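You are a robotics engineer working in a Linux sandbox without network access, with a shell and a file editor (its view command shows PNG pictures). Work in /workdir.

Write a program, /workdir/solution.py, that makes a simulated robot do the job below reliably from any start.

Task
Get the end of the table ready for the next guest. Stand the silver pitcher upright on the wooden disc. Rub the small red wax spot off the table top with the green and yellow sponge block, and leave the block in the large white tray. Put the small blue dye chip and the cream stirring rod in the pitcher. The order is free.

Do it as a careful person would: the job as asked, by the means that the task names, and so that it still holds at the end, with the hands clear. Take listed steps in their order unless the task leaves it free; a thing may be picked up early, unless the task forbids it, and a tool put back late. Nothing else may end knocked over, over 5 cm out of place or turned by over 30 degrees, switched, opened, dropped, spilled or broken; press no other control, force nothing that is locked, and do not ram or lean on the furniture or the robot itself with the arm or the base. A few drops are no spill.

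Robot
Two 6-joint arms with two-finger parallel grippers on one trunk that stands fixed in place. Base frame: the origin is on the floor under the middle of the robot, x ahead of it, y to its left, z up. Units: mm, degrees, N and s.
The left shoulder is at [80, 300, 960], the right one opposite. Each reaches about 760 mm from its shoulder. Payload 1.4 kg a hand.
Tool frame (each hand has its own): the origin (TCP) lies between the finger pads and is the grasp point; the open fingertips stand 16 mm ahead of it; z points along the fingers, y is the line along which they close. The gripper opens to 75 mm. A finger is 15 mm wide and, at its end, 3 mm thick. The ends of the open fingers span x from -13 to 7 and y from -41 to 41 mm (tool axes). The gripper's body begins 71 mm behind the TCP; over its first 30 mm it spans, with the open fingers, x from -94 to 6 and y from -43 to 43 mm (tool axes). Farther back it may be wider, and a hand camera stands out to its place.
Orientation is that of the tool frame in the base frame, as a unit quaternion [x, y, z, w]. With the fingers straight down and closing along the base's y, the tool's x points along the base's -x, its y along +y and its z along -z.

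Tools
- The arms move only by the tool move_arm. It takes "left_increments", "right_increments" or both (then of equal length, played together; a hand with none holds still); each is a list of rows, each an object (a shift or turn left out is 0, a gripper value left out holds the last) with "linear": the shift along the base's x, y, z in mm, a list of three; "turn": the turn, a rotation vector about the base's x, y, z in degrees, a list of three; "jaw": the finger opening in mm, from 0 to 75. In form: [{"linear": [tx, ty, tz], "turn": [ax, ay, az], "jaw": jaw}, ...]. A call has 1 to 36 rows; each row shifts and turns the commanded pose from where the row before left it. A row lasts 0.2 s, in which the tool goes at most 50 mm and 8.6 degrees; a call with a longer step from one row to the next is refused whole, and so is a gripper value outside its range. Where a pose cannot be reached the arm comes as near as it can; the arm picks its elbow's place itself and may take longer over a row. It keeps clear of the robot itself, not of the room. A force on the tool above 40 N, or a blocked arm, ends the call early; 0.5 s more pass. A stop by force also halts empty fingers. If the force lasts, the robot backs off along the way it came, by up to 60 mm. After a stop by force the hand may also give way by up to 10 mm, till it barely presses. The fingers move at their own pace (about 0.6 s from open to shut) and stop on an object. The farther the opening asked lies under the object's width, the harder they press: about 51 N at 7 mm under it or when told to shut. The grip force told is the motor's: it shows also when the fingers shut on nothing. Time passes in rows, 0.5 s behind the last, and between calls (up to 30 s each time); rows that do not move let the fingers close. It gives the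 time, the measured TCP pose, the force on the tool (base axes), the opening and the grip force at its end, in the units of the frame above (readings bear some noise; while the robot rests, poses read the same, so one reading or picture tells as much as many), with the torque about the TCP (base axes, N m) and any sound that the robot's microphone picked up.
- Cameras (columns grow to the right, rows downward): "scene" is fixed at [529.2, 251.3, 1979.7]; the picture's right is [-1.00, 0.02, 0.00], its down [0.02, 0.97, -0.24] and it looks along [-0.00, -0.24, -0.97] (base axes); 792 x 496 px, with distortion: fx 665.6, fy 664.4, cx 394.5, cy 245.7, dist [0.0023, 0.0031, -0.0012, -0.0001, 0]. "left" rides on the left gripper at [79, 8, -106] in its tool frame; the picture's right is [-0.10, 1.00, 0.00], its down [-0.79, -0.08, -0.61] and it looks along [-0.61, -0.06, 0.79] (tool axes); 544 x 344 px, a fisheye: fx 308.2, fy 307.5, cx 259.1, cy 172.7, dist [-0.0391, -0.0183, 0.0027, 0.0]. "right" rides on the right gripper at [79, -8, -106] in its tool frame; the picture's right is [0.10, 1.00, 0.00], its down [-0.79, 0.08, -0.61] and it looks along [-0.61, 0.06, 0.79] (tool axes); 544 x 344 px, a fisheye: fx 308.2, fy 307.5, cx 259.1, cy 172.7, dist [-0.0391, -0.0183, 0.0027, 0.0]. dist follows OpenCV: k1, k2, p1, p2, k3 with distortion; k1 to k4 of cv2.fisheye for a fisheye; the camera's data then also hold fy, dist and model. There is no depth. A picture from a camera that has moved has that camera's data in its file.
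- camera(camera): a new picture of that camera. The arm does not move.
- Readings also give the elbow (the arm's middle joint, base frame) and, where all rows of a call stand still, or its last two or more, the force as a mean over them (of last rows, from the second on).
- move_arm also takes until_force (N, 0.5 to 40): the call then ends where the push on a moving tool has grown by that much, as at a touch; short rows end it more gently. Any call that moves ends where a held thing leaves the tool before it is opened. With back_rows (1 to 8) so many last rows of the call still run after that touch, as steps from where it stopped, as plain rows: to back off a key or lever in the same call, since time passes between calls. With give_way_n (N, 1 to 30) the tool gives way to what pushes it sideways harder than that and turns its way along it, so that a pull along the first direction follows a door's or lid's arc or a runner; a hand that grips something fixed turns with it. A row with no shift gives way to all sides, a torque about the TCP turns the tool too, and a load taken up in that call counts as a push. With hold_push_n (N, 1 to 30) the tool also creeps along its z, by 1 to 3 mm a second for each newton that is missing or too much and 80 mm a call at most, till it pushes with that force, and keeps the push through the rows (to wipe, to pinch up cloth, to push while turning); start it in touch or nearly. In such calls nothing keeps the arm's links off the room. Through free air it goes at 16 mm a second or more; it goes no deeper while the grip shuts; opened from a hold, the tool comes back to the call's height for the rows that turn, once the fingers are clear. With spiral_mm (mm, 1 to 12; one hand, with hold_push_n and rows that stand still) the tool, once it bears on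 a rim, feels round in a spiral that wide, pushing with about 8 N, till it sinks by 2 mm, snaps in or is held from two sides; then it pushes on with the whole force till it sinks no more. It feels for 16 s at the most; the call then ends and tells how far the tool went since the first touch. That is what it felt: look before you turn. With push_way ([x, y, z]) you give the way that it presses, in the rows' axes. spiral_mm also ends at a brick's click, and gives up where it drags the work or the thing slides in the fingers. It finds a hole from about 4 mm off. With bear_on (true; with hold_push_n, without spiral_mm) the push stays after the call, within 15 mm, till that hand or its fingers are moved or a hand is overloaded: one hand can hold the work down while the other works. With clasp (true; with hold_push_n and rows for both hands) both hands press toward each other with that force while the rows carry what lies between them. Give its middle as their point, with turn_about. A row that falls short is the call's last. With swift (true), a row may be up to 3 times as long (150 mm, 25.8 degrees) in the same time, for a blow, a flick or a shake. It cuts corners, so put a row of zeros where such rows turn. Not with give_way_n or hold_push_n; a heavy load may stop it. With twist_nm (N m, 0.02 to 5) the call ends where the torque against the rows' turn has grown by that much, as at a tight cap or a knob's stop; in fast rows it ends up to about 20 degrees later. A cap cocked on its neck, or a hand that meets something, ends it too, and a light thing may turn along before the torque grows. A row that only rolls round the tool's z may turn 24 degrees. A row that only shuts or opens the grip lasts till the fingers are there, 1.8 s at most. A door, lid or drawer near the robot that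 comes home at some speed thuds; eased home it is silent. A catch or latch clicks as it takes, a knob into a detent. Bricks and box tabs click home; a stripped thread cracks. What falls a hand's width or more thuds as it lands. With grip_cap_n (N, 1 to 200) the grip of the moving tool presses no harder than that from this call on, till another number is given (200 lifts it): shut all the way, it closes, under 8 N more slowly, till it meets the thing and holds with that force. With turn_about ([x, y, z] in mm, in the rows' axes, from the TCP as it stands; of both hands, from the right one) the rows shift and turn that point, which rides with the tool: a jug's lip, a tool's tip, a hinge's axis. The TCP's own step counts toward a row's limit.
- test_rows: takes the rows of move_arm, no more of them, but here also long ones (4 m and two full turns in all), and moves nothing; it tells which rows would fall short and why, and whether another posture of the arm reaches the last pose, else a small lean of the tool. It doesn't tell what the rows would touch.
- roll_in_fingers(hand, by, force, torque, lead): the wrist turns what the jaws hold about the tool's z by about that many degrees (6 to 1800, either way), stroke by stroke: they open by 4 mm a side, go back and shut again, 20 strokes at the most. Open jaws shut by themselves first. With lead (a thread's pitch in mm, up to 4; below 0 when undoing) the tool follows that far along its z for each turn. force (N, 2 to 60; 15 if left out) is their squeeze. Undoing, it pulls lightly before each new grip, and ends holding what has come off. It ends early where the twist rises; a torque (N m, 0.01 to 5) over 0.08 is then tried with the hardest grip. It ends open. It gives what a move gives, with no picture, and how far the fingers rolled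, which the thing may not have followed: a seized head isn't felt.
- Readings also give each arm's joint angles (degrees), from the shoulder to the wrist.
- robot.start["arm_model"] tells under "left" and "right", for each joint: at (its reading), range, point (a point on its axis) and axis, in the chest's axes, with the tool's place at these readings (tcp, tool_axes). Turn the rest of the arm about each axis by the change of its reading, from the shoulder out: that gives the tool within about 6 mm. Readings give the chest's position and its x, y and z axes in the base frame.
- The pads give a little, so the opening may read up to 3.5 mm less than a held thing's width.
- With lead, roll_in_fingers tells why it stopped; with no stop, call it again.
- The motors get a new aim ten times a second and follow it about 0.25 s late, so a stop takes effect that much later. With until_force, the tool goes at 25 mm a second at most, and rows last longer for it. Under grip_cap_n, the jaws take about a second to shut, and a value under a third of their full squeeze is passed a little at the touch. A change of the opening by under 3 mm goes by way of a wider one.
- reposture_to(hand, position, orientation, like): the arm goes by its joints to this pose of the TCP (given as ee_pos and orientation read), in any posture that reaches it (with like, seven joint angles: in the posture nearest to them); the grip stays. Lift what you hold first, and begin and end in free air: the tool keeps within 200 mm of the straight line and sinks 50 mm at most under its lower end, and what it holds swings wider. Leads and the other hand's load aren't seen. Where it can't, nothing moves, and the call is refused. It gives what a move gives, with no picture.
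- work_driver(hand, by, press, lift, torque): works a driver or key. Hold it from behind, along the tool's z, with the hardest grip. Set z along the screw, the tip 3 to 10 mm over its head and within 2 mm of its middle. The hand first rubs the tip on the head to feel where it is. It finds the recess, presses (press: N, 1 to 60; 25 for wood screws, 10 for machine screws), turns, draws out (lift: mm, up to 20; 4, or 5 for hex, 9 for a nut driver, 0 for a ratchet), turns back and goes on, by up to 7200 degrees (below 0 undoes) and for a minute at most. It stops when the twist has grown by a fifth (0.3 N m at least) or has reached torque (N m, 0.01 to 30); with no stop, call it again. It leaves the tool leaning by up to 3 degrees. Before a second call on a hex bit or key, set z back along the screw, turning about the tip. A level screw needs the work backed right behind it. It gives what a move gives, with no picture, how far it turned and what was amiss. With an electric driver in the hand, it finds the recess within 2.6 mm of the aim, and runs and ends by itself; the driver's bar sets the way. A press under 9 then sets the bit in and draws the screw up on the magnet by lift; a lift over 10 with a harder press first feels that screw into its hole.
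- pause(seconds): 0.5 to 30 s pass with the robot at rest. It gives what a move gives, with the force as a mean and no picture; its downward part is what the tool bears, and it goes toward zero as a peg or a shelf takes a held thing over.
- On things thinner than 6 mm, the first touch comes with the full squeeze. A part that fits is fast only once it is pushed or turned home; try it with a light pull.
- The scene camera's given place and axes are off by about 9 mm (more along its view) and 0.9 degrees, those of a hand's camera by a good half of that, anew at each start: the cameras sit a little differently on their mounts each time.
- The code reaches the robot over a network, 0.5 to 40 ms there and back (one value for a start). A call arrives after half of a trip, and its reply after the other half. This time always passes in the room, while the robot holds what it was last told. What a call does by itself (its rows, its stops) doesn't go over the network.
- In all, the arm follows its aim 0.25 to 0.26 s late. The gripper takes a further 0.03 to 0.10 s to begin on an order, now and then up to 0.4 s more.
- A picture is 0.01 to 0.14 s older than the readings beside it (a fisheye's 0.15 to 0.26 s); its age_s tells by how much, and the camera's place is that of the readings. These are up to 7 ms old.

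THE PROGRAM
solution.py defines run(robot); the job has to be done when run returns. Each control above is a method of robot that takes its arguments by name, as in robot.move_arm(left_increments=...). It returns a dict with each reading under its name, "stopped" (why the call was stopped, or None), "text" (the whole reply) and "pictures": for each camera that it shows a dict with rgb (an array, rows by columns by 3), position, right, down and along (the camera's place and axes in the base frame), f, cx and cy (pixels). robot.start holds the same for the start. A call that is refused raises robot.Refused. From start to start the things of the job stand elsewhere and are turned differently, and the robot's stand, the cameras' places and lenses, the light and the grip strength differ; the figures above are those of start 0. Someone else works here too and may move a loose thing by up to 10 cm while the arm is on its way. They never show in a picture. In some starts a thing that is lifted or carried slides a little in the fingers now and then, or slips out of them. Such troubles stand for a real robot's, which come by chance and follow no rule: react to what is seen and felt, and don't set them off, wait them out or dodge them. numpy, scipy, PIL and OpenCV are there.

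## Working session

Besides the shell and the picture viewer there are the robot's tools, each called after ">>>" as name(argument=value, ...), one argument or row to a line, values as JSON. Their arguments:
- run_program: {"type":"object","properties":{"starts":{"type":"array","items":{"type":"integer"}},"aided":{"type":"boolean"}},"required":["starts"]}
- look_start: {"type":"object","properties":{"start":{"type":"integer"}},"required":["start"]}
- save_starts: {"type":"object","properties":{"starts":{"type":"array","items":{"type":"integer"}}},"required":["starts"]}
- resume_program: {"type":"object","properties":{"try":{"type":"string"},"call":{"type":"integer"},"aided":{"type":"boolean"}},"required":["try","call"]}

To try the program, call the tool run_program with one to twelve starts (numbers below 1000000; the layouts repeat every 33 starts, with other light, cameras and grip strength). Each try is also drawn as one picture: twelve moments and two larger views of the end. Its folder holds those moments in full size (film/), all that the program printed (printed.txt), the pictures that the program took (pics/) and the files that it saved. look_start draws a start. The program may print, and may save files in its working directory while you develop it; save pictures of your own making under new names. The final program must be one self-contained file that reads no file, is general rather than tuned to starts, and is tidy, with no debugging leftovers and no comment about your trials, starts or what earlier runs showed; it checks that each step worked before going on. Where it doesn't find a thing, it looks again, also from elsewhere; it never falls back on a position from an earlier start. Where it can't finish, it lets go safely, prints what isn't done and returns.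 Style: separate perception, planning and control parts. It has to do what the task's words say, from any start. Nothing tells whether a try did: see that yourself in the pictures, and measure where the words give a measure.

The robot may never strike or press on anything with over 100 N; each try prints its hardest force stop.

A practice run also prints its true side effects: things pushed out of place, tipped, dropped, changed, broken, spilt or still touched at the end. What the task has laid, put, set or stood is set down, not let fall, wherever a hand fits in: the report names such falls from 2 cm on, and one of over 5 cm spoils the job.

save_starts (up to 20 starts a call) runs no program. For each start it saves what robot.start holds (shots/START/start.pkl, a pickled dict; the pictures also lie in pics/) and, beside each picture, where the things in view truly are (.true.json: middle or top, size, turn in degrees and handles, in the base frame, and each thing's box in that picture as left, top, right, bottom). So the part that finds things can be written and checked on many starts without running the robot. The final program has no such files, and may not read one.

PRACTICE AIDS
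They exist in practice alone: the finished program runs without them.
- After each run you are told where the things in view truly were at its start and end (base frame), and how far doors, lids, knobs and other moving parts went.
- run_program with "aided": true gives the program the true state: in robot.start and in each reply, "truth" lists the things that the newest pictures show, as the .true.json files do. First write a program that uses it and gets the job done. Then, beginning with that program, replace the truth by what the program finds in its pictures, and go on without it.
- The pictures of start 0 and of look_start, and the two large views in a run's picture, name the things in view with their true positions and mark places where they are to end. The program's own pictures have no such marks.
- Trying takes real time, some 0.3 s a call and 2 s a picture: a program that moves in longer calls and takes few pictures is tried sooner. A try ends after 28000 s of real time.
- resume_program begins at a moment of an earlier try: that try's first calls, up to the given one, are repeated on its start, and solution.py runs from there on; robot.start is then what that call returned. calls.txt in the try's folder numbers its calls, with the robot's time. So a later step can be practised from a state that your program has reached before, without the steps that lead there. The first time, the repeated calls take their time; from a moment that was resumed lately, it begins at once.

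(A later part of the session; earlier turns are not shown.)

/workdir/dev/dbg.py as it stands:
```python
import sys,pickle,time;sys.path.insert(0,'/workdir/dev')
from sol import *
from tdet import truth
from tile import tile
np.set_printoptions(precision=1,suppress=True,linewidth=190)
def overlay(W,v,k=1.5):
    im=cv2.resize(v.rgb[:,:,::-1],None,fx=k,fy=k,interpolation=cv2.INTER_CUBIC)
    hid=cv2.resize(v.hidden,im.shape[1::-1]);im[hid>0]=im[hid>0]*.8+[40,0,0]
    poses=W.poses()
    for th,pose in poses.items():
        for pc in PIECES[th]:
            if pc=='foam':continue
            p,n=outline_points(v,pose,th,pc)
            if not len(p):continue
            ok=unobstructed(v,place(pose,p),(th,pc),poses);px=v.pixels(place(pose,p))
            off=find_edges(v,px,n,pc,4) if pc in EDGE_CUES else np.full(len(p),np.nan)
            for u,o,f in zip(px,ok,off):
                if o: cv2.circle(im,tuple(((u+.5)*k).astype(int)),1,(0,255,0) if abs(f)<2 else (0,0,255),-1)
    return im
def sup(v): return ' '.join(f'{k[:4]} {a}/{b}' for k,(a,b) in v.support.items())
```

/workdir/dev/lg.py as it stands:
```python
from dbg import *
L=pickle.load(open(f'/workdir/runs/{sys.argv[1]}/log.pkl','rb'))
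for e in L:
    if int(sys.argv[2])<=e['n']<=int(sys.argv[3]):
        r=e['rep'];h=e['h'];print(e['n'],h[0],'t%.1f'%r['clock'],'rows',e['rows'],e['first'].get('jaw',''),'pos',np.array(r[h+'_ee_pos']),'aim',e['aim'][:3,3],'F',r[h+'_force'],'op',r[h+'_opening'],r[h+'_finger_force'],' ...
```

```bash
cd /workdir; grep -v "NOTE None" runs/028_start42015/full.txt | sed -n '/STEP #167/,/STEP #217/p' | cut -c1-220; cd dev; python3 lg.py 028_start42015 168 216 | cut -c1-200
```

```text
STEP #167 t300 rod>pitcher 1.2 l/49
  56 #170 t307 left tabl 13/19 rod 10/26 | pit(-0,-2,-0) dis(-2,-5,-1) tra(-4,-2,1) rod(5,1,0) spo(-3,-2,-0)
  57 #171 t307 scene tabl 122/123 tray 83/86 disc 36/36 rod 40/49 spon 34/34 pitc 32/57 | pit(-1,-3,-0) dis(-2,-5,-1) tra(-4,-2,1) rod(5,1,0) spo(-3,-2,-0)
  58 #173 t309 left tabl 29/32 rod 20/37 | pit(-1,-3,-0) dis(-2,-5,-1) tra(-4,-2,1) rod(5,1,0) spo(-3,-2,-0)
  59 #174 t309 scene tabl 121/122 tray 83/86 disc 36/36 rod 39/49 spon 34/34 pitc 35/57 | pit(-1,-3,-0) dis(-2,-5,-1) tra(-4,-2,1) rod(5,1,0) spo(-3,-2,-0)
     grip err [ 0.4  0.1 -0.8] 0.3 force [-6.6  0.4 -0.7]
With the rod: the grip missed.
   RECOVER #178 the grip missed
  60 #183 t326 scene tabl 121/122 tray 82/86 disc 36/36 rod 8/49 spon 34/34 pitc 35/57 | pit(-1,-3,-0) dis(-2,-5,-1) tra(-4,-2,1) rod(-7,10,0) spo(-3,-2,-0)
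   after: pit(-1,-3,-0) dis(-2,-5,-1) tra(-4,-2,1) rod(2,-3,-0) spo(-3,-2,-0) inside {'chip'} wax 0 
STEP #183 t326 rod>pitcher 1.8 l/49
  61 #186 t333 left tabl 24/28 rod 18/29 | pit(-2,-3,-0) dis(-2,-5,-1) tra(-4,-2,1) rod(1,-3,-0) spo(-3,-2,-0)
  62 #187 t333 scene tabl 122/123 tray 82/86 disc 36/36 spon 34/34 pitc 32/57 rod 44/50 | pit(-2,-3,-0) dis(-2,-5,-1) tra(-4,-2,1) rod(1,-3,-0) spo(-3,-2,-0)
  63 #189 t335 left tabl 37/42 rod 24/36 | pit(-2,-3,-0) dis(-2,-5,-1) tra(-5,-2,1) rod(2,-3,0) spo(-3,-2,-0)
  64 #190 t335 scene tabl 122/123 tray 82/86 disc 36/36 spon 34/34 pitc 32/57 rod 44/50 | pit(-2,-3,-0) dis(-2,-5,-1) tra(-5,-2,1) rod(2,-3,0) spo(-3,-2,-0)
     grip err [-0.6 -1.6 -0.4] 0.2 force [-6.9  0.8 -0.5]
With the rod: the grip missed.
   RECOVER #194 the grip missed
  65 #199 t352 scene tabl 121/123 tray 82/86 disc 36/36 spon 34/34 pitc 32/57 rod 0/50 | pit(-2,-3,-0) dis(-2,-5,-1) tra(-5,-2,1) rod(-29,27,0) spo(-3,-2,-0)
   after: pit(-2,-3,-0) dis(-2,-5,-1) tra(-5,-2,1) rod(-1,-6,-0) spo(-3,-2,-0) inside {'chip'} wax 0 
STEP #199 t352 rod>pitcher 11.0 l/52+10
  66 #202 t361 left tabl 43/49 rod 22/31 | pit(-2,-3,-0) dis(-2,-5,-1) tra(-5,-2,1) rod(-1,-5,-0) spo(-3,-2,-0)
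  67 #203 t361 scene tabl 121/122 tray 82/86 disc 36/36 spon 34/34 pitc 31/57 rod 46/51 | pit(-2,-3,-0) dis(-2,-5,-1) tra(-5,-2,1) rod(-1,-5,-0) spo(-3,-2,-0)
  68 #205 t363 left tabl 39/66 rod 28/38 | pit(-2,-3,-0) dis(-2,-5,-1) tra(-5,-2,1) rod(-1,-5,-0) spo(-3,-2,-0)
  69 #206 t363 scene tabl 113/114 tray 83/86 disc 36/36 spon 34/34 pitc 31/57 rod 45/51 | pit(-2,-3,-0) dis(-2,-5,-1) tra(-5,-2,1) rod(-1,-6,-0) spo(-3,-2,-0)
     grip err [-4.1 -5.9 -2.6] 1.1 force [-6.3  2.7  1. ]
With the rod: the grip missed.
   RECOVER #212 the grip missed
  70 #217 t383 scene tabl 121/122 tray 82/86 disc 36/36 spon 34/34 pitc 33/57 rod 3/51 | pit(-2,-3,-0) dis(-2,-4,-1) tra(-5,-2,1) rod(-6,1,-0) spo(-3,-2,-0)
   after: pit(-2,-3,-0) dis(-2,-4,-1) tra(-5,-2,1) rod(-1,-5,-0) spo(-3,-2,-0) inside {'chip'} wax 0 
STEP #217 t383 pitcher>table 0.0 l/40
168 l t303.2 rows 4  pos [ 301.1  452.5 1100.6] aim [ 300.1  452.5 1100.5] F [1.7, 0.5, 1.1] op 42.1 0.0 lean 25.0 
169 l t307.1 rows 16  pos [609.1 240.1 998.9] aim [ 300.8  451.3 1100.9] F [-5.7, 0.8, -1.3] op 42.1 0.1 lean 47.6 
172 l t309.1 rows 5  pos [641.5 227.7 946.8] aim [613.2 237.3 998.5] F [-4.4, -0.2, -0.8] op 42.1 0.0 lean 47.4 
175 l t311.3 rows 6  pos [655.5 221.7 933.7] aim [644.8 226.5 945. ] F [-6.1, 0.8, -2.0] op 42.1 0.1 lean 46.5 
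176 l t312.7 rows 4  pos [654.8 219.9 932.7] aim [656.1 218.5 929.9] F [-1.0, 0.9, 0.4] op 42.1 0.0 lean 46.3 
177 l t314.6 rows 7  pos [670.6 214.6 918. ] aim [653.2 217.9 924.4] F [-6.6, 0.4, -0.7] op 42.1 0.1 lean 46.2 
178 l t316.9 rows 4  pos [670.4 214.8 918.1] aim [671.5 212.8 913.3] F [-1.2, 0.0, -0.6] op 0.0 10.4 lean 46.2 
179 l t318.0 rows 3  pos [670.4 214.7 918.2] aim [670.7 213.7 917.1] F [-1.3, -0.1, -0.3] op 0.0 9.7 lean 46.2 
180 l t319.5 rows 4  pos [670.5 215.  918.2] aim [670.7 213.7 917.1] F [1.1, -0.7, 0.6] op 41.8 0.2 lean 46.3 
181 l t322.1 rows 10  pos [652.4 218.9 953.2] aim [670.4 213.7 917.5] F [4.8, -1.2, -0.5] op 41.8 0.1 lean 46.0 
182 l t326.1 rows 17  pos [ 299.8  448.6 1101.1] aim [649.4 220.5 959.5] F [-0.8, -0.5, -2.1] op 41.8 0.0 lean 25.3 
184 l t329.3 rows 4  pos [ 300.5  447.9 1101.3] aim [ 297.9  450.7 1104.2] F [0.2, 0.5, 0.1] op 41.8 0.0 lean 25.3 
185 l t333.1 rows 16  pos [621.9 228.6 994.6] aim [ 300.1  448.8 1101.4] F [-5.4, 0.6, -1.0] op 41.8 0.1 lean 47.3 
188 l t335.1 rows 5  pos [653.3 215.6 946.3] aim [625.7 225.1 994.8] F [-5.9, -0.1, -0.6] op 41.8 0.0 lean 47.0 
191 l t337.6 rows 7  pos [672.  205.8 931.2] aim [658.2 213.3 944.8] F [-6.4, 0.2, 0.9] op 41.8 0.1 lean 47.1 
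192 l t339.5 rows 7  pos [686.7 199.1 917.2] aim [674.5 203.7 928.7] F [-7.7, 0.4, -0.2] op 41.8 0.0 lean 47.0 
193 l t340.8 rows 4  pos [687.2 199.  917. ] aim [688.7 197.  912.7] F [-6.9, 0.8, -0.5] op 41.8 0.0 lean 46.9 
194 l t343.1 rows 4  pos [687.  199.1 917.1] aim [687.5 197.1 912. ] F [2.3, 1.2, 0.4] op 0.0 11.5 lean 47.0 
195 l t344.3 rows 3  pos [687.  199.1 917.1] aim [687.8 198.  915.9] F [2.0, 0.6, 0.8] op 0.0 11.9 lean 47.0 
196 l t345.8 rows 4  pos [687.1 199.  917.1] aim [687.8 198.  915.9] F [-0.6, 1.5, 0.9] op 41.9 0.0 lean 47.0 
197 l t348.3 rows 10  pos [669.9 204.  949.1] aim [687.8 198.  916.1] F [5.9, -1.6, 0.6] op 41.9 0.1 lean 46.6 
198 l t352.5 rows 18  pos [ 300.9  449.4 1102.1] aim [667.3 206.1 957.7] F [0.6, -0.9, -0.2] op 41.9 0.2 lean 25.6 
200 l t356.6 rows 4  pos [ 300.5  449.1 1102.3] aim [ 297.1  450.5 1106.5] F [-0.5, -0.1, 0.2] op 41.9 0.1 lean 25.5 
201 l t360.8 rows 18  pos [651.4 177.5 991.9] aim [ 300.2  449.7 1103.1] F [-2.4, 0.7, -0.2] op 41.9 0.0 lean 50.3 
204 l t362.8 rows 5  pos [684.8 167.3 943.5] aim [653.1 174.3 989.4] F [-4.8, 0.2, -0.2] op 41.9 0.0 lean 50.3 
207 l t365.1 rows 7  pos [702.1 157.7 928.2] aim [687.4 164.1 940.6] F [-7.9, 1.2, -0.1] op 41.9 0.0 lean 50.1 
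208 l t366.8 rows 6  pos [718.9 152.3 921.7] aim [701.8 154.8 923.1] F [-2.5, 1.3, 2.2] op 41.8 0.1 lean 50.2 
209 l t368.1 rows 4  pos [719.8 151.3 921.3] aim [717.2 148.5 908.9] F [-3.3, 1.8, 2.3] op 41.8 0.1 lean 51.0 
210 l t369.4 rows 4  pos [719.5 151.2 921.3] aim [715.1 146.3 901.4] F [-1.3, 1.7, 2.6] op 41.8 0.0 lean 51.0 
211 l t370.7 rows 4  pos [719.9 150.9 921.4] aim [713.1 145.2 900.5] F [-6.3, 2.7, 1.0] op 41.8 0.1 lean 50.9 
212 l t373.1 rows 4  pos [717.3 149.7 915.2] aim [713.7 144.3 901.7] F [-10.9, 1.4, 0.8] op 0.2 0.2 lean 50.0 
213 l t374.3 rows 3  pos [717.3 149.5 915.4] aim [715.7 147.4 907.6] F [-1.4, 0.5, 0.5] op 0.2 0.1 lean 50.0 
214 l t375.8 rows 4  pos [719.6 144.3 921.5] aim [715.7 147.4 907.6] F [-0.2, -0.8, 2.9] op 42.0 0.0 lean 51.5 
215 l t378.3 rows 10  pos [696.8 149.2 941.7] aim [712.6 145.8 901.7] F [8.1, -0.9, 0.6] op 42.1 0.1 lean 49.2 
216 l t382.9 rows 20  pos [ 298.7  448.4 1099.3] aim [694.1 149.7 949.6] F [0.7, -0.9, -2.2] op 42.1 0.1 lean 24.4 
```

```bash
cd /workdir; cat parts/p5_plan.py | sed -n 1,380p
```

```text
# ======================================================================================
# Planning: grips, places to put things, and the choice among them
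# ======================================================================================

# How each thing is handled: the openings before and after the grip, the squeeze, and the range of openings
# that show it to be held.
Hold = namedtuple("Hold", "before after squeeze widths")
HOLDS = {"pitcher": Hold(46, 46, 200, (2, 26)), "sponge": Hold(75, 75, 12, (8, 62)), "chip": Hold(50, 29, 30, (8, 33)),
         "rod": Hold(42, 32, 40, (4, 20)), "tray": Hold(40, 40, 20, (0, 40))}
STAND_OFF = 45.0
BACKED_OFF = frame((0, 0, -STAND_OFF))
PAD = np.array([[x, 0, z] for z in np.arange(FINGERTIP, -45, -1.0)
                for x in np.arange(FINGER_FRONT, np.interp(-z, -FINGER_Z, FINGER_BACK), -1.0)])


def pinches(point, yaw, leans, cover):
    """Tool frames that close level along a heading, either way round, and lean about it.

    The fingers reach down to the point, and the lowest cover mm of their pads are centred over it."""
    frames = []
    for flip, lean in itertools.product((-90, 90), leans):
        axes = turn(2, yaw + flip) @ turn(1, lean) @ FINGERS_DOWN
        pad = PAD @ axes.T
        part = pad[pad[:, 2] < pad[:, 2].min() + cover]
        frames.append(frame(point - np.append((part.min(0) + part.max(0))[:2] / 2, part[:, 2].min()), axes))
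    return np.array(frames)


def lean_of(tools):
    return 180 - tilt_of(tools)


def either_way(*leans):
    return np.unique([sign * lean for lean in leans for sign in (1, -1)])


def pitcher_grips():
    """Pinches of the wall below the rim, clear of handle and spout, and of the handle."""
    wall = np.vstack([pinches((PITCHER_RADIUS + 1, 0, PITCHER_HEIGHT - depth), 0, either_way(*leans), depth)
                      for depth, leans in ((30, (0, 15, 30, 40)), (25, (48, 54)), (20, (60,)), (16, (65,)))])
    rim = np.vstack([standing(0, 0, 0, side * angle) @ wall for side in (1, -1) for angle in range(40, 151, 10)])
    handle = np.vstack([pinches((HANDLE_X[0] + 2, 0, HANDLE_Z[1] - depth), 90, either_way(*leans), depth)
                        for depth, leans in ((45, (20, 30, 40, 48, 55, 62)), (35, (55, 62, 68)), (26, (62, 68, 74)))])
    handle = handle[handle[:, 0, 2] < 0]
    return np.vstack([rim, handle]), np.append((np.maximum(lean_of(rim) - 48, 0) / 18) ** 2,
                                               (np.maximum(handle[:, 2, 3] - 70, 0) / 20) ** 2)


def sponge_grips():
    """Pinches across the sponge; a leaning hand holds it a little higher, and nearer to the arm."""
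    frames = np.vstack([pinches((0, 0, 8 + lean / 10), 90, either_way(lean), SPONGE_HEIGHT - 8 - lean / 10)
                        for lean in (0, 10, 20, 30, 38, 45)])
    return shifted(frames, -15 * frames[:, :3, 2] * [1, 0, 0]), (lean_of(frames) / 45) ** 2


def chip_grips():
    """Pinches from all sides: best across two of the chip's faces, and at need across its sharp corners."""
    yaws, faces = np.arange(5, 180, 10), np.degrees(np.arctan2(CHIP_LENGTH, CHIP_WIDTH))
    leans = either_way(0, 12, 22, 30, 36, 41, 45, 49, 52, 55)
    frames = np.array([pinches((0, 0, 1.5), yaw, leans, 8) for yaw in yaws])
    from_corner = np.minimum(yaws, 180 - yaws)[:, None]
    costs = (lean_of(frames) / 50) ** 2 + 0.5 * ((from_corner - faces) / 35) ** 2 + 1.0 * (from_corner < 30)
    return frames.reshape(-1, 4, 4), costs.ravel()


def rod_grips():
    """Pinches of the knob, also rolled about the rod."""
    frames, costs = [], []
    for x, roll in itertools.product((52, 64, 76), np.arange(-60, 61, 12)):
        axis = frame(rod_axis([x])[0])
        level = pinches((0, 0, -ROD_THICK), 90, np.arange(-48, 49, 12), 2 * ROD_THICK)
        frames.append(axis @ frame(axes=turn(0, roll)) @ level)
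        costs.append(0.5 * (lean_of(level) / 48) ** 2 + 0.5 * (roll / 45) ** 2 + 0.3 * (x > 70))
    return np.vstack(frames), np.concatenate(costs)


WALL_SLOPE = np.degrees(np.arctan2(TRAY_SLOPE, TRAY_HEIGHT))


def straddling_opening(grip):
    """The opening that leaves the tray's wall just loose between the fingers, so that they cannot tilt it."""
    return 10 + 25 * np.tan(np.arcsin(abs(grip[2, 1])) - np.radians(WALL_SLOPE))


def tray_grips():
    """The fingers astride the sloping wall along its straight parts; to reach farther, they may slope more than it."""
    walls, costs = [], []
    for more in (0, 8, 16, 24):
        wall = frame((-TRAY_SLOPE / 3, 0, TRAY_HEIGHT - 13), turn(1, WALL_SLOPE + more))
        walls.append(wall @ pinches((0, 0, -10), 0, np.arange(-45, 46, 15), 23))
        costs.append((lean_of(walls[-1]) / 70) ** 2 + (more / 20) ** 2)
    points, normals = along_polygon(ring(TRAY_LENGTH, TRAY_WIDTH, 50, 0), 30)
    straight = np.abs(normals).max(1) > 0.999
    frames = standing(*points[straight].T, 0, heading(normals[straight]))[:, None] @ np.vstack(walls)
    return frames.reshape(-1, 4, 4), np.tile(np.concatenate(costs), straight.sum())


# How far from its middle the table's friction on the tray acts, and the fingers' friction along its wall.
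FRICTION_RADIUS, WALL_FRICTION = 145.0, 0.5


def slid_tray(points, shifts, middle):
    """How the tray moves when points of its wall are taken along; all in its frame, as is the middle of its weight."""
    points, shifts = np.broadcast_arrays(points[..., :2], shifts[..., :2])
    at_end = np.abs(points[..., 0]) - TRAY_LENGTH / 2 > np.abs(points[..., 1]) - TRAY_WIDTH / 2
    centre, angle, step = middle + 0 * points, np.zeros(at_end.shape), shifts / 8
    for number in range(8):
        wall = np.where(at_end, 0, np.pi / 2) + angle
        across = np.stack([np.cos(wall), np.sin(wall)], -1)
        along = across[..., ::-1] * [-1, 1]
        lever = (points + (number + 0.5) * step - centre)[..., ::-1] * [-1, 1] / FRICTION_RADIUS
        sticking = step - lever * dot(lever, step) / (1 + dot(lever, lever))
        slant = dot(sticking, along) / (dot(sticking, across) + 1e-9)
        force = across + along * np.where(np.abs(slant) < WALL_FRICTION, slant,
                                          WALL_FRICTION * np.sign(dot(sticking, along) * dot(step, across)))
        force *= dot(step, across) / dot(force + lever * dot(lever, force), across)
        centre, angle = centre + force, angle + dot(lever, force)[..., 0] / FRICTION_RADIUS
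    return standing(centre[..., 0], centre[..., 1], 0, np.degrees(angle)) @ frame(-np.append(middle, 0))


def tray_gap(first, second):
    """How far what stands in the tray is moved between two of its poses."""
    spots = box((-120, 120), (-50, 50), (0,))
    return np.linalg.norm(place(first, spots) - place(second, spots), axis=-1).max(-1)


# For each thing: the tool's frames in the thing's own, and what speaks against each of them.
GRIPS = {"pitcher": pitcher_grips(), "sponge": sponge_grips(), "chip": chip_grips(), "rod": rod_grips(),
         "tray": tray_grips()}

# Where a thing may go, in the frame of a base thing: its goals, the poses from which it goes straight to them,
# and what speaks against each.  A station of the tool tells these of the tool instead of its load.
Station = namedtuple("Station", "base goals entries costs of_tool", defaults=[False])

# A step of the job: a hand takes a thing with a grip, tips it so far as it lifts it, and brings it to the chosen
# goal of each station in turn.
Transfer = namedtuple("Transfer", "cost thing hand grip tip stations choices")
NO_TRANSFER = Transfer(np.inf, None, None, None, 0, (), ())
EXTRA_STEP = 1.5
AT_HOME = 32.0


def strain(value, least, ample):
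    """0 where a margin is ample, rising to 1 where it is the least that will do, and infinite below."""
    return np.where(value < least, np.inf, (np.maximum(ample - value, 0) / (ample - least)) ** 2)


def from_above(base, goals, height, costs):
    kept = np.isfinite(costs)
    return Station(base, goals[kept], shifted(goals[kept], height * UP), costs[kept])


# The hand reaches farther the more it leans, so it may tip what it lifts: degrees, and what speaks against it.
TIPS = {0: 0.0, 10: 0.3, 20: 0.9}


def raised(poses, height, tip, toward):
    """Upright things lifted clear of a height, and tipped toward a point."""
    outward = unit((poses[..., :3, 3] - toward) * [1, 1, 0])
    return frame(poses[..., :3, 3] + (height + 55 * np.sin(np.radians(tip))) * UP,
                 from_rotvec(np.cross(outward, UP) * tip) @ poses[..., :3, :3])


def grid(xs, ys, z, yaws):
    x, y, yaw = box(xs, ys, yaws).T
    return standing(x, y, z, yaw)


# How deep the hand goes into the pitcher: its lean, and the tool's place outward of the axis and above the foot.
DIPS = ((20, -4, 62), (25, 2, 61), (30, 10, 62), (35, 18, 61), (40, 22, 68), (45, 24, 78), (50, 22, 86),
        (55, 18, 94), (60, 12, 104), (65, 0, 113))


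def chip_station():
    """The fingers as deep in the pitcher as the hand allows; it may lean more while it comes over the rim."""
    def dipped(lean, out, z):
        return frame((out, 0, z), turn(1, -lean) @ FINGERS_DOWN)

    ways = np.array([between(dipped(lean + more, out - more / 2, PITCHER_HEIGHT + 34), dipped(lean, out, z),
                             np.linspace(0, 1, 6)) for lean, out, z in DIPS for more in (0, 10, 20)])
    ways = (standing(0, 0, 0, np.arange(0, 360, 10))[:, None, None] @ ways).reshape(-1, 6, 4, 4)
    spheres = np.vstack([HAND_BODY, finger_spheres(HOLDS["chip"].after)])
    ways = ways[[(distance_to("pitcher", place(way, spheres[:, :3])) - spheres[:, 3]).min() > 2.5 for way in ways]]
    costs = (ways[:, -1, 2, 3] - 61) / 18 + gap_between(ways[:, 0], ways[:, -1])[1] / 80
    return Station("pitcher", ways[:, -1], ways[:, 0], costs, of_tool=True)


def rod_station():
    """The rod leaning in the pitcher, away from the handle; it comes from above or along its length."""
    yaws = np.arange(45, 316, 15)
    rolls = [frame(rod_axis([0])[0], turn(0, roll)) @ frame(-rod_axis([0])[0]) for roll in range(-100, 101, 20)]
    goals = np.vstack([standing(0, 0, 0, yaws) @ leaning_rod(-40, 5) @ roll for roll in rolls])
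    outward = unit(goals[:, :3, 0] * [1, 1, 0])
    entries = np.vstack([shifted(goals, (PITCHER_HEIGHT + 12) * UP + out * outward) for out in (25, 70)])
    return Station("pitcher", np.vstack([goals, goals]), entries, np.zeros(len(entries)))


FILLING_STATIONS = {"chip": chip_station(), "rod": rod_station()}


class Planner:
    """Chooses hands, grips and goals among the things as they stand, or as they are imagined to."""

    def __init__(self, world, failures=(), poses=None):
        self.world, self.failures = world, failures
        self.poses = world.poses() if poses is None else poses
        self.picks = {}

    def imagine(self, thing, pose):
        """A planner for when a thing, with all that rides on it, stands elsewhere."""
        change, moved = pose @ inverse(self.poses[thing]), self.load(thing)
        return type(self)(self.world, self.failures,
                          {name: change @ old if name in moved else old for name, old in self.poses.items()})

    def after(self, transfer):
        """A planner for when a transfer has been made."""
        station = transfer.stations[-1]
        pose = self.poses[station.base] @ station.goals[transfer.choices[-1]]
        if transfer.thing == "tray":
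            pose = self.slid(self.poses["tray"] @ transfer.grip, pose @ transfer.grip)
        return self.imagine(transfer.thing, pose)

    def space(self, hand, *without):
        return Space(self.world, hand, self.poses, without)

    def knows(self, *things):
        return all(thing in self.poses for thing in things)

    def is_in_tray(self, thing):
        return self.knows(thing, "tray") and in_tray(self.poses["tray"], self.poses[thing][:3, 3], TRAY_SLOPE)

    def load(self, thing):
        """A thing and all that moves with it."""
        if thing == "tray":
            return [name for name in self.poses if name != "table" and self.is_in_tray(name)]
        return [thing, *self.world.riding_with(thing)]

    def room_around(self, thing, poses, *without):
        """How far a thing would be from the others at some poses; only the sponge may come on the wax."""
        space = self.space(None, "table", *self.load(thing), *without)
        if thing != "sponge" and self.world.has_wax():
            space.poses["wax"] = self.poses["table"] @ frame(self.world.wax.mean(0))
        return space.body_gaps(poses, BODIES[thing])

    def nearer_hand(self, thing):
        return min(SIDE, key=lambda hand: flat_distance(self.poses[thing], frame(arm_base(hand))))

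    # ---- what speaks against poses of the tool

    def reach_cost(self, hand, *tools):
        return 2 * strain(np.min([leeway(self.world.rough_joints(hand, t)) for t in tools], 0), 3, 12)

    def room_cost(self, hand, opening, tools, without=()):
        """The fingers may come nearer to things than the rest of the arm, and nearest to the table."""
        tools, space = np.array(tools), self.space(hand, *without)
        body = space.arm_gaps(self.world.rough_joints(hand, tools), HAND_BODY).min(0)
        space.poses["table"] = shifted(space.poses["table"], -7 * UP)
        fingers = space.body_gaps(tools, finger_spheres(opening)).min(0)
        return 3 * strain(body, 0, 20) + 4 * strain(fingers, 0, 9)

    def with_rough_room(self, costs, hand, tools, without):
        """Some costs, each with a quickly found lower bound of its room cost added."""
        costs, kept = costs.copy(), np.isfinite(costs)
        costs[kept] += 3 * strain(self.space(hand, *without).body_gaps(tools[kept], HAND_CORNERS), 0, 20)
        return costs

    def lifted(self, hand, thing, tip):
        """A thing's pose once it is just clear of what it stood on or in; the tray is only slid."""
        pose = self.poses[thing]
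        if thing == "tray":
            return pose
        if self.is_in_tray(thing):
            return raised(pose, TRAY_HEIGHT + 18, tip, arm_base(hand))
        return raised(shifted(pose, 8 * unit((arm_base(hand) - pose[:3, 3]) * [1, 1, 0])), 20, tip, arm_base(hand))

    def pick_costs(self, hand, thing):
        """For each grip, the cost of taking and lifting a thing with it, and how far the thing is tipped."""
        if (hand, thing) not in self.picks:
            (grips, costs), hold = GRIPS[thing], HOLDS[thing]
            tools = self.poses[thing] @ grips
            costs = costs + self.reach_cost(hand, tools, tools @ BACKED_OFF)
            for failure in self.failures:
                if (failure.hand, failure.thing) == (hand, thing):
                    costs += 0.7 * (np.max(gap_between(grips, failure.grip), 0) < 12)
            kept = np.isfinite(costs)
            way = [tools[kept] @ frame((0, 0, -back)) for back in (0, STAND_OFF / 3, STAND_OFF)]
            costs[kept] += self.room_cost(hand, hold.before, way)
            kept, tips = np.isfinite(costs), list(TIPS)[:1 if thing == "tray" else None]
            lifts = np.full((len(tips), len(grips)), np.inf)
            for row, tip in zip(lifts, tips):
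                tools = self.lifted(hand, thing, tip) @ grips[kept]
                room = self.room_cost(hand, 20, [tools], self.load(thing))
                row[kept] = TIPS[tip] + self.reach_cost(hand, tools) + room
            self.picks[hand, thing] = costs + lifts.min(0), np.array(tips)[lifts.argmin(0)]
        return self.picks[hand, thing]

    def pick_cost(self, thing):
        return min(self.pick_costs(hand, thing)[0].min() for hand in SIDE)

    def place_bounds(self, hand, thing, grips, station):
        """For each grip and goal: the tool's poses, their cost for reach alone, and a lower bound of all their cost."""
        goals, entries = (self.poses[station.base] @ poses @ grips[:, None] for poses in station[1:3])
        ways = [goals, entries] + [goals @ BACKED_OFF] * (not station.of_tool)
        reach = station.costs + self.reach_cost(hand, *ways)
        if thing == "tray":
            ends = self.slid(self.poses["tray"] @ grips[:, None], goals)
            reach += (tray_gap(ends, self.poses[station.base] @ station.entries) / 25) ** 2
        return ways, reach, self.with_rough_room(reach, hand, goals, self.ignored(thing, station))

    def ignored(self, thing, station):
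        """What is no obstacle at a station; one of the tool already keeps clear of its base."""
        return self.load(thing) + [station.base] * station.of_tool

    def place_costs(self, hand, thing, grips, station, before, slack=0.3):
        """For each grip, the cost of its best goal, and that goal's number.

        before is each grip's cost so far; grips that cannot come within slack of the best are passed over."""
        if station.of_tool and len(grips) > 1:
            costs, choices = self.place_costs(hand, thing, grips[:1], station, np.zeros(1))
            return costs.repeat(len(grips)), choices.repeat(len(grips))
        ways, reach, bounds = self.place_bounds(hand, thing, np.eye(4)[None] if station.of_tool else grips, station)
        costs, choices = np.full(len(grips), np.inf), np.zeros(len(grips), int)
        for _ in range(15):
            hopes = np.where(bounds < costs[:, None], bounds + before[:, None], np.inf)
            order = np.argsort(hopes, axis=None)[:80]
            pairs = np.unravel_index(order[hopes.flat[order] < (costs + before).min(initial=99) + slack], hopes.shape)
            if not len(pairs[0]):
                break
            exact = reach[pairs] + self.room_cost(hand, HOLDS[thing].after, [way[pairs] for way in ways],
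                                                  self.ignored(thing, station))
            bounds[pairs] = np.inf
            for grip, goal, cost in zip(*pairs, exact):
                if cost < costs[grip]:
                    costs[grip], choices[grip] = cost, goal
        return costs, choices

    def transfer(self, thing, *stations):
        """The best hand and grip to take a thing to some stations in turn."""
        best = NO_TRANSFER
        for hand in SIDE:
            costs, tips = self.pick_costs(hand, thing)
            kept = np.flatnonzero(costs < best.cost)
            if not len(kept):
                continue
            grips, costs, choices = GRIPS[thing][0][kept], costs[kept], []
            for number, station in reversed(list(enumerate(stations))):
                more, choice = self.place_costs(hand, thing, grips, station, costs, 0.3 + 3 * number)
                costs = costs + more
                choices.insert(0, choice)
            if costs.min() < best.cost:
                index = np.argmin(costs)
                best = Transfer(costs[index], thing, hand, grips[index], tips[kept[index]], stations,
                                [choice[index] for choice in choices])
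        return best

    def goal_for_load(self, hand, station, chosen=None):
        """The number of the best goal that is still free for what a hand holds, or None; a chosen one is preferred."""
        thing = self.world.held(hand)
        grip = inverse(self.poses[thing]) @ self.world.tool(hand)
        station = station._replace(costs=station.costs + (np.arange(len(station.costs)) != chosen))
        if station.base != "pitcher":
            room = self.room_around(thing, self.poses[station.base] @ station.goals, station.base)
            station = station._replace(costs=station.costs + strain(room, 1, 12))
        costs, choices = self.place_costs(hand, thing, grip[None], station, np.zeros(1))
        return choices[0] if np.isfinite(costs[0]) else None

    def viewpoint(self, hand, tool):
        """A posture some way short of a grip, from which the hand's camera shows the thing."""
        tools = np.array([raised(tool @ frame((0, 0, -back)), up, tip, arm_base(hand))
                          for tip in (0, 12, 24) for back, up in ((90, 20), (100, 0), (70, 0))] + [tool @ BACKED_OFF])
        costs = self.reach_cost(hand, tools) + self.room_cost(hand, 50, [tools]) + 0.15 * np.arange(len(tools))
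        return self.world.joints_to(hand, tools[np.argmin(costs)])

    def lookouts(self, hand):
        """Postures from which a hand's camera shows the near end of the table, from several sides."""
        base, s = arm_base(hand), SIDE[hand]
        toward = heading(place(self.poses["table"], np.array([[60.0, 0, 0]]))[0] - base)
        stands = ((330, 0, 130, 20, 0), (400, 0, 100, 25, 35), (500, 10, 160, 62, 0), (430, 35, 140, 45, 0),
```

```bash
cd /workdir; cat parts/p5_plan.py | sed -n 380,720p
```

```text
        stands = ((330, 0, 130, 20, 0), (400, 0, 100, 25, 35), (500, 10, 160, 62, 0), (430, 35, 140, 45, 0),
                  (430, -20, 140, 45, 0))
        tools = [aimed_tool(hand, base + out * turn(2, toward + s * aside)[:, 0] + up * UP, pitch, s * roll)
                 for out, aside, up, pitch, roll in stands]
        return joints_for(hand, np.array(tools))

    def way_out(self, hand):
        """The tool's pose after the short straight move that best gets an empty hand clear."""
        tool, spheres = self.world.tool(hand), carried_spheres(self.world, hand)
        inward = unit((arm_base(hand) - tool[:3, 3]) * [1, 1, 0])
        shifts = STAND_OFF * unit(np.array([-tool[:3, 2], UP - tool[:3, 2], UP, UP + inward, inward, -inward]))
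        ways = frame(tool[:3, 3] + np.linspace(0.25, 1, 4)[:, None, None] * shifts, tool[:3, :3])
        joints = self.world.rough_joints(hand, ways)
        gaps = np.minimum(self.space(hand).arm_gaps(joints, spheres), 12).sum(0) - np.arange(len(shifts))
        return shifted(tool, shifts[np.argmax(gaps + 100 * np.minimum(leeway(joints).min(0), 0))])

    # ---- stations

    def disc_station(self):
        """The pitcher in the middle of the disc, or if need be a little nearer to an arm."""
        disc = self.poses["disc"]
        nearer = [10 * unit((arm_base(hand) - disc[:3, 3]) * [1, 1, 0]) @ disc[:3, :3] for hand in SIDE]
        goals = np.vstack([grid([x], [y], DISC_HEIGHT, range(0, 360, 8)) for x, y, _ in [np.zeros(3), *nearer]])
        room = self.room_around("pitcher", disc @ goals, "disc")
        return from_above("disc", goals, 20, np.linalg.norm(goals[:, :2, 3], axis=1) / 10 + strain(room, 3, 25))

    def tray_station(self):
        """The sponge flat on the tray's floor."""
        goals = grid(np.linspace(-150, 150, 21), np.linspace(-60, 60, 7), TRAY_FLOOR, range(0, 360, 15))
        corners = np.abs(place(goals, PIECES["sponge"]["foam"])[..., :2]).max(1)
        to_wall = (np.array([TRAY_LENGTH, TRAY_WIDTH]) / 2 - TRAY_SLOPE - corners).min(1)
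        goals, to_wall = goals[to_wall > 4], to_wall[to_wall > 4]
        room = self.room_around("sponge", self.poses["tray"] @ goals, "tray")
        costs = 1.5 * strain(to_wall, 4, 25) + 2 * strain(room, 12, FAR)
        goals, costs = goals[np.isfinite(costs)], costs[np.isfinite(costs)]
        toward = place(inverse(self.poses["tray"]), arm_base(self.nearer_hand("tray"))[None])[0]
        return Station("tray", np.vstack([goals] * len(TIPS)),
                       np.vstack([raised(goals, TRAY_HEIGHT + 10, tip, toward) for tip in TIPS]),
                       np.concatenate([costs + cost for cost in TIPS.values()]))

    def wax_station(self):
        """The sponge on the wax, with room to rub."""
        x, y, _ = self.world.wax.mean(0)
        goals = grid([x], [y], 0, range(0, 360, 10))
        room = self.room_around("sponge", self.poses["table"] @ goals)
        return from_above("table", goals, 30, 2 * strain(room, 12, FAR))

    def table_station(self, thing):
        """Free places on the table, off the way that the tray has to go back, and leaving the wax in sight."""
        goals = grid(np.arange(70, 321, 25), np.arange(-225, 226, 25), 0, range(0, 360, 30))
        poses = self.poses["table"] @ goals
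        borne = over_table(self.poses["table"], place(poses, BODIES[thing][::5, :3]), 8).all(1) | (thing == "pitcher")
        costs = np.where(borne & over_table(self.poses["table"], poses[:, :3, 3], 65), 0.0, np.inf)
        for planner in self.with_tray_at_home():
            kept = np.isfinite(costs)
            costs[kept] += strain(planner.room_around(thing, poses[kept]), 12, FAR)
        if self.world.has_wax():
            apart = np.linalg.norm(place(goals, BODIES[thing][::5, :3]) - self.world.spot.mean(0), axis=-1).min(1)
            costs += np.minimum(strain(apart, 40, 70), 4)
        return from_above("table", goals, 20, costs)

    def as_it_hangs(self, hand, station):
        """A station for a load that has turned in the fingers, and rights itself as it is lowered."""
        thing, tool = self.world.held(hand), self.world.tool(hand)
        pose = self.poses[thing]
        upright = frame(tool[:3, 3], turn(2, yaw_of(pose))) @ frame(-(inverse(pose) @ tool)[:3, 3])
        hanging = inverse(upright) @ pose
        sag = -place(hanging, BODIES[thing][:, :3])[:, 2].min()
        return station._replace(goals=station.goals @ hanging, entries=shifted(station.entries @ hanging, sag * UP))

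    def tray_offset(self):
        home = self.world.tray_home
        return 0 if home is None else tray_gap(self.poses["tray"], self.poses["table"] @ home)

    def tray_is_away(self):
        return self.tray_offset() > AT_HOME

    def with_tray_at_home(self):
        """This planner, and if the tray has been drawn from its place, one for when it is back."""
        if not self.tray_is_away():
            return [self]
        return [self, self.imagine("tray", self.poses["table"] @ self.world.tray_home)]

    def aside_station(self, thing):
        """Free places out of the tray's way toward the robot, from which a thing is easily taken on."""
        station = self.table_station(thing)
        poses = self.poses["table"] @ station.goals
        costs = station.costs + self.regrip_costs(thing, poses, self.onward_costs(thing)).clip(0, 4) / 2
        if self.knows("tray") and not self.tray_is_away():
            tray = self.poses["tray"]
            drawn = shifted(tray, 150 * unit((arm_base(self.nearer_hand("tray")) - tray[:3, 3]) * [1, 1, 0]))
            local = place(inverse(drawn), poses[:, :3, 3])[:, :2]
            outside = box_distance(local, 0, (TRAY_LENGTH / 2, TRAY_WIDTH / 2))
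            costs += 1.5 * strain(outside, -TRAY_WIDTH, 130) * (self.is_in_tray("pitcher") or thing == "sponge")
        return station._replace(costs=costs)

    def onward_costs(self, thing):
        """For each hand and grip, roughly how hard it is to bring a thing to where it has to end."""
        grips, costs = GRIPS[thing]
        if thing == "pitcher" and self.knows("disc") or thing == "sponge" and self.knows("tray"):
            station = self.disc_station() if thing == "pitcher" else self.tray_station()
            return {hand: costs + self.place_bounds(hand, thing, grips, station)[2].min(1, initial=np.inf)
                    for hand in SIDE}
        return {hand: np.where(costs < 0.1, costs, np.inf) for hand in SIDE}

    def regrip_costs(self, thing, poses, onward):
        """For each of some poses of a thing, roughly how hard it is to take it on from there."""
        costs = np.full(len(poses), np.inf)
        for hand, later in onward.items():
            kept = np.isfinite(later)
            tools = poses[:, None] @ GRIPS[thing][0][kept]
            reach = later[kept] + self.reach_cost(hand, tools, tools @ BACKED_OFF, shifted(tools, 30 * UP))
            costs = np.minimum(costs, self.with_rough_room(reach, hand, tools, self.load(thing)).min(1, initial=np.inf))
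        return costs

    def filling(self, thing):
        return self.transfer(thing, FILLING_STATIONS[thing])

    def staging_station(self, fillings):
        """Places where the pitcher can be filled, and from which it best goes on to the disc."""
        table, spots = self.poses["table"], grid(np.arange(75, 330, 25), np.arange(-200, 201, 25), 0, [0])
        far = {hand: (np.maximum(flat_distance(table @ spots, frame(arm_base(hand))) - 430, 0) / 70) ** 2
               for hand in SIDE}
        rough = 0.2 * sum(far.values())
        for planner in self.with_tray_at_home():
            space = planner.space(None, "table", *self.load("pitcher"))
            rough += strain(space.body_gaps(table @ spots, padded([(0, 0, 15)], PITCHER_RADIUS)), 16, FAR)
        for thing in fillings:
            rough += np.min([self.pick_costs(hand, thing)[0].min().clip(0, 9) + far[hand] for hand in SIDE], 0)
            rough += 3 * strain(flat_distance(table @ spots, self.poses[thing]), 0, 220)
        onward = self.onward_costs("pitcher")
        goals, costs = [np.zeros((0, 4, 4))], [[]]
        while np.isfinite(rough.min()) and len(goals) < 7 and sum(np.min(c, initial=9) < 1.5 for c in costs) < 3:
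            spot = spots[np.argmin(rough)]
            rough[flat_distance(spots, spot) < 45] = np.inf
            goals.append(spot @ standing(0, 0, 0, np.arange(0, 360, 10)))
            costs.append(self.staging_costs(table @ goals[-1], fillings, onward))
        return from_above("table", np.vstack(goals), 20, np.concatenate(costs))

    def to_disc_costs(self, poses, onward):
        """Roughly how hard it is to get the pitcher to the disc from some poses; at worst it is turned once more."""
        easiest = min(later.min() for later in onward.values())
        return np.minimum(self.regrip_costs("pitcher", poses, onward), min(easiest, 9) + 2 * EXTRA_STEP)

    def staging_costs(self, poses, fillings, onward):
        """What speaks against each way of turning the pitcher at one place."""
        costs = self.to_disc_costs(poses, onward)
        for planner in self.with_tray_at_home():
            costs += strain(planner.room_around("pitcher", poses), 10, FAR)
        for thing in fillings:
            costs += 2 * strain(flat_distance(poses @ frame((HANDLE_X[1], 0, 0)), self.poses[thing]), 0, 150)
        if np.isfinite(costs.min()):
            there = self.imagine("pitcher", poses[np.argmin(costs)])
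            costs += sum(min(there.filling(thing).cost, 12) for thing in fillings)
        return costs

    def slid(self, before, after):
        """The tray's pose once a tool astride its wall has moved from one pose to another."""
        to_tray = inverse(self.poses["tray"])
        loads = [thing for thing in self.load("tray") if thing in MASSES]
        middle = np.average([(to_tray @ self.poses[thing])[:2, 3] for thing in loads], 0, [MASSES[t] for t in loads])
        start, end = (to_tray @ before)[..., :3, 3], (to_tray @ after)[..., :3, 3]
        return self.poses["tray"] @ slid_tray(start, end - start, middle)

    def slide_cost(self, goal):
        """What speaks against sliding the tray straight to a pose: things in its way, or too little table under it."""
        there = self.imagine("tray", goal)
        heavy = [there.poses[thing][:3, 3] for thing in self.load("tray") if thing in ("tray", "pitcher")]
        if not over_table(self.poses["table"], np.array(heavy), 30).all():
            return np.inf
        least = min(8, self.room_around("tray", self.poses["tray"]) - 1)
        way = between(self.poses["tray"], goal, np.linspace(0.2, 1, 5))
        return strain(self.room_around("tray", way), least, 30).max()

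    def pull_station(self, left_over):
        """The tray drawn toward the robot; left_over tells what is still to overcome from there."""
        tray = self.poses["tray"]
        toward = heading(arm_base(self.nearer_hand("tray")) - tray[:3, 3])
        goals, costs = [], []
        for angle, length in itertools.product(toward + np.arange(-40, 41, 20), range(40, 201, 20)):
            goals.append(shifted(tray, length * turn(2, angle)[:, 0]))
            cost = self.slide_cost(goals[-1]) + length / 100
            hopeful = cost < min(costs, default=np.inf)
            costs.append(cost + left_over(self.imagine("tray", goals[-1])) if hopeful else np.inf)
        return from_above("table", inverse(self.poses["table"]) @ np.array(goals), 0, np.array(costs))

    def home_station(self):
        """The tray back where it stood.  Its entry is that place; as the tray veers, its goals lie around it."""
        home = self.world.tray_home
        goals = home @ frame(box((-20, 0, 20), (-20, 0, 20), (0,)))
        costs = flat_distance(goals, home) / 100 + [self.slide_cost(self.poses["table"] @ goal) / 2 for goal in goals]
        return Station("table", goals, np.array([home] * len(goals)), costs)


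# ======================================================================================
# Planning: the order of the steps
# ======================================================================================

ON_DISC = 22.0
MOST_FAILURES, MOST_RUBBINGS, MOST_SLIDES = 6, 5, 6


def cheapest(*transfers):
    return min(transfers, key=lambda transfer: transfer.cost)


class Strategy(Planner):
    """Chooses the next step from how things stand, so that the job goes on from whatever has happened."""

    def is_in_pitcher(self, thing):
        return self.world.holders.get(thing) == "pitcher"

    def pitcher_is_on_disc(self):
        return self.knows("pitcher", "disc") and flat_distance(self.poses["pitcher"], self.poses["disc"]) < ON_DISC

    def sponge_is_in_tray(self):
        return self.is_in_tray("sponge") and \
            in_tray(self.poses["tray"], place(self.poses["sponge"], PIECES["sponge"]["foam"]), TRAY_SLOPE / 2).all()

    def undone(self):
        world = self.world
        done = {"the wax spot is not seen to be gone": world.wax is not None and not world.has_wax(),
                "the sponge is not in the tray": self.sponge_is_in_tray(),
                "the chip is not seen in the pitcher": self.is_in_pitcher("chip") and "chip" in world.seen_inside,
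                "the rod is not seen in the pitcher": self.is_in_pitcher("rod") and "rod" in world.seen_inside,
                "the pitcher is not on the disc": self.pitcher_is_on_disc(),
                "the tray is not back in its place": not self.tray_is_away()}
        return [text for text, is_done in done.items() if not is_done]

    def may_take(self, thing):
        return self.knows(thing) and sum(failure.thing == thing for failure in self.failures) < MOST_FAILURES and \
            (thing != "tray" or self.world.slides < MOST_SLIDES)

    def wiping(self):
        """The wax's station, for as long as wax is seen and rubbing may still help."""
        world = self.world
        due = world.has_wax() and not world.rubbed_unseen and world.rubbings < MOST_RUBBINGS
        return [self.wax_station()] if due else []

    def next_step(self):
        """The first kind of step that is easy; the harder they all are, the more roundabout kinds are weighed."""
        kinds = [self.sponge_to_tray, self.wipe_only, self.tray_back, self.pitcher_step, self.tray_nearer,
                 self.make_room]
        steps = []
        for limit, count in ((2.2, 5), (3.2, 5), (5.5, 5), (np.inf, 6)):
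            for number, kind in enumerate(kinds[:count]):
                if number == len(steps):
                    steps.append(kind())
                if steps[number].cost < limit:
                    return steps[number]
        return NO_TRANSFER

    def sponge_to_tray(self):
        if not (self.may_take("sponge") and self.knows("tray")) or self.sponge_is_in_tray() and not self.wiping():
            return NO_TRANSFER
        return self.transfer("sponge", *self.wiping(), self.tray_station())

    def wipe_only(self):
        if not (self.may_take("sponge") and self.wiping()):
            return NO_TRANSFER
        step = self.transfer("sponge", *self.wiping(), self.aside_station("sponge"))
        return self.own_cost(step)

    def own_cost(self, transfer):
        """A transfer without the share of its cost that stands for later steps."""
        if not transfer.hand:
            return transfer
        return transfer._replace(cost=transfer.cost - transfer.stations[-1].costs[transfer.choices[-1]])

    def tray_back(self, last=False):
        """Slides the tray back once it is no longer needed near, or as the last thing to be done."""
        needed = self.is_in_tray("pitcher") or not self.sponge_is_in_tray() or self.wiping()
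        if not (self.tray_is_away() and self.may_take("tray")) or needed and not last:
            return NO_TRANSFER
        step = self.transfer("tray", self.home_station())
        return step if step.hand and self.after(step).tray_offset() < self.tray_offset() - 8 else NO_TRANSFER

    def pitcher_step(self):
        """Fills the pitcher where it is, takes it to the disc to be filled there, or takes it to a place between."""
        if not (self.may_take("pitcher") and self.knows("disc")):
            return NO_TRANSFER
        fillings = [thing for thing in ("chip", "rod")
                    if self.may_take(thing) and not self.is_in_pitcher(thing) and np.isfinite(self.pick_cost(thing))]
        on_disc = self.pitcher_is_on_disc()
        if on_disc and not fillings:
            return NO_TRANSFER
        plans = []
        direct = NO_TRANSFER if on_disc else self.transfer("pitcher", self.disc_station())
        if direct.hand:
            there = self.after(direct)
            plans.append((direct.cost + sum(there.filling(thing).cost for thing in fillings), direct))
        if fillings:
            steps = [self.filling(thing) for thing in fillings]
            later = 0 if on_disc else min(direct.cost, self.pick_cost("pitcher") + 2 * EXTRA_STEP)
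            plans.append((sum(step.cost for step in steps) + later + 0.2, steps[0]))
        detour = EXTRA_STEP * (1 + on_disc)
        if min([total for total, _ in plans], default=np.inf) > self.pick_cost("pitcher") + detour + 0.8:
            staging = self.transfer("pitcher", self.staging_station(fillings))
            plans.append((staging.cost + detour, self.own_cost(staging)))
        total, step = min(plans, key=lambda plan: plan[0], default=(np.inf, NO_TRANSFER))
        return step if np.isfinite(total) else NO_TRANSFER

    def tray_nearer(self):
        """Draws the tray nearer, to get the pitcher out of it or the sponge into it, but not over wax."""
        def left_over(planner):
            if for_pitcher:
                return planner.pick_cost("pitcher")
            return planner.onward_costs("sponge")[self.nearer_hand("tray")].min()

        for_pitcher = self.is_in_tray("pitcher")
        if not self.may_take("tray") or not for_pitcher and (self.sponge_is_in_tray() or not self.may_take("sponge")):
            return NO_TRANSFER
        if self.wipe_only().cost < 7:
            return NO_TRANSFER
        step = self.transfer("tray", self.pull_station(lambda planner: 1.5 * left_over(planner)))
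        if not step.hand or left_over(self.after(step)) > left_over(self) - 1:
            return NO_TRANSFER
        return step._replace(cost=max(self.own_cost(step).cost, left_over(self.after(step)), 0 if for_pitcher else 2.5))

    def make_room(self):
        """Sets a small thing aside, or lays it down turned, if that lets the job go on."""
        best = NO_TRANSFER
        for thing in ("sponge", "chip", "rod"):
            if self.may_take(thing) and not self.is_in_pitcher(thing) and not self.is_in_tray(thing):
                step = self.own_cost(self.transfer(thing, self.aside_station(thing)))
                if step.cost < best.cost:
                    there = self.after(step)
                    then = cheapest(there.sponge_to_tray(), there.tray_back(), there.pitcher_step(),
                                    there.tray_nearer())
                    best = cheapest(best, step._replace(cost=max(step.cost, then.cost + 1)))
        return best
```

```bash
cd /workdir/dev; cat ov.py; python3 ov.py 028_start42015 56 57 58 61 63 68
```

```text
import sys,glob,cv2,numpy as np
d=sys.argv[1];ims=[]
for k in sys.argv[2:]:
    f=glob.glob(f'/workdir/runs/{d}/o{int(k):03d}_*.jpg')[0];im=cv2.imread(f);im=cv2.resize(im,(816,516),interpolation=cv2.INTER_AREA);cv2.putText(im,k,(5,25),0,.8,(0,255,255),2);ims.append(im)
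while len(ims)%2: ims.append(0*ims[0])
cv2.imwrite('/workdir/view/t.png',np.vstack([np.hstack(ims[i:i+2]) for i in range(0,len(ims),2)]))
```

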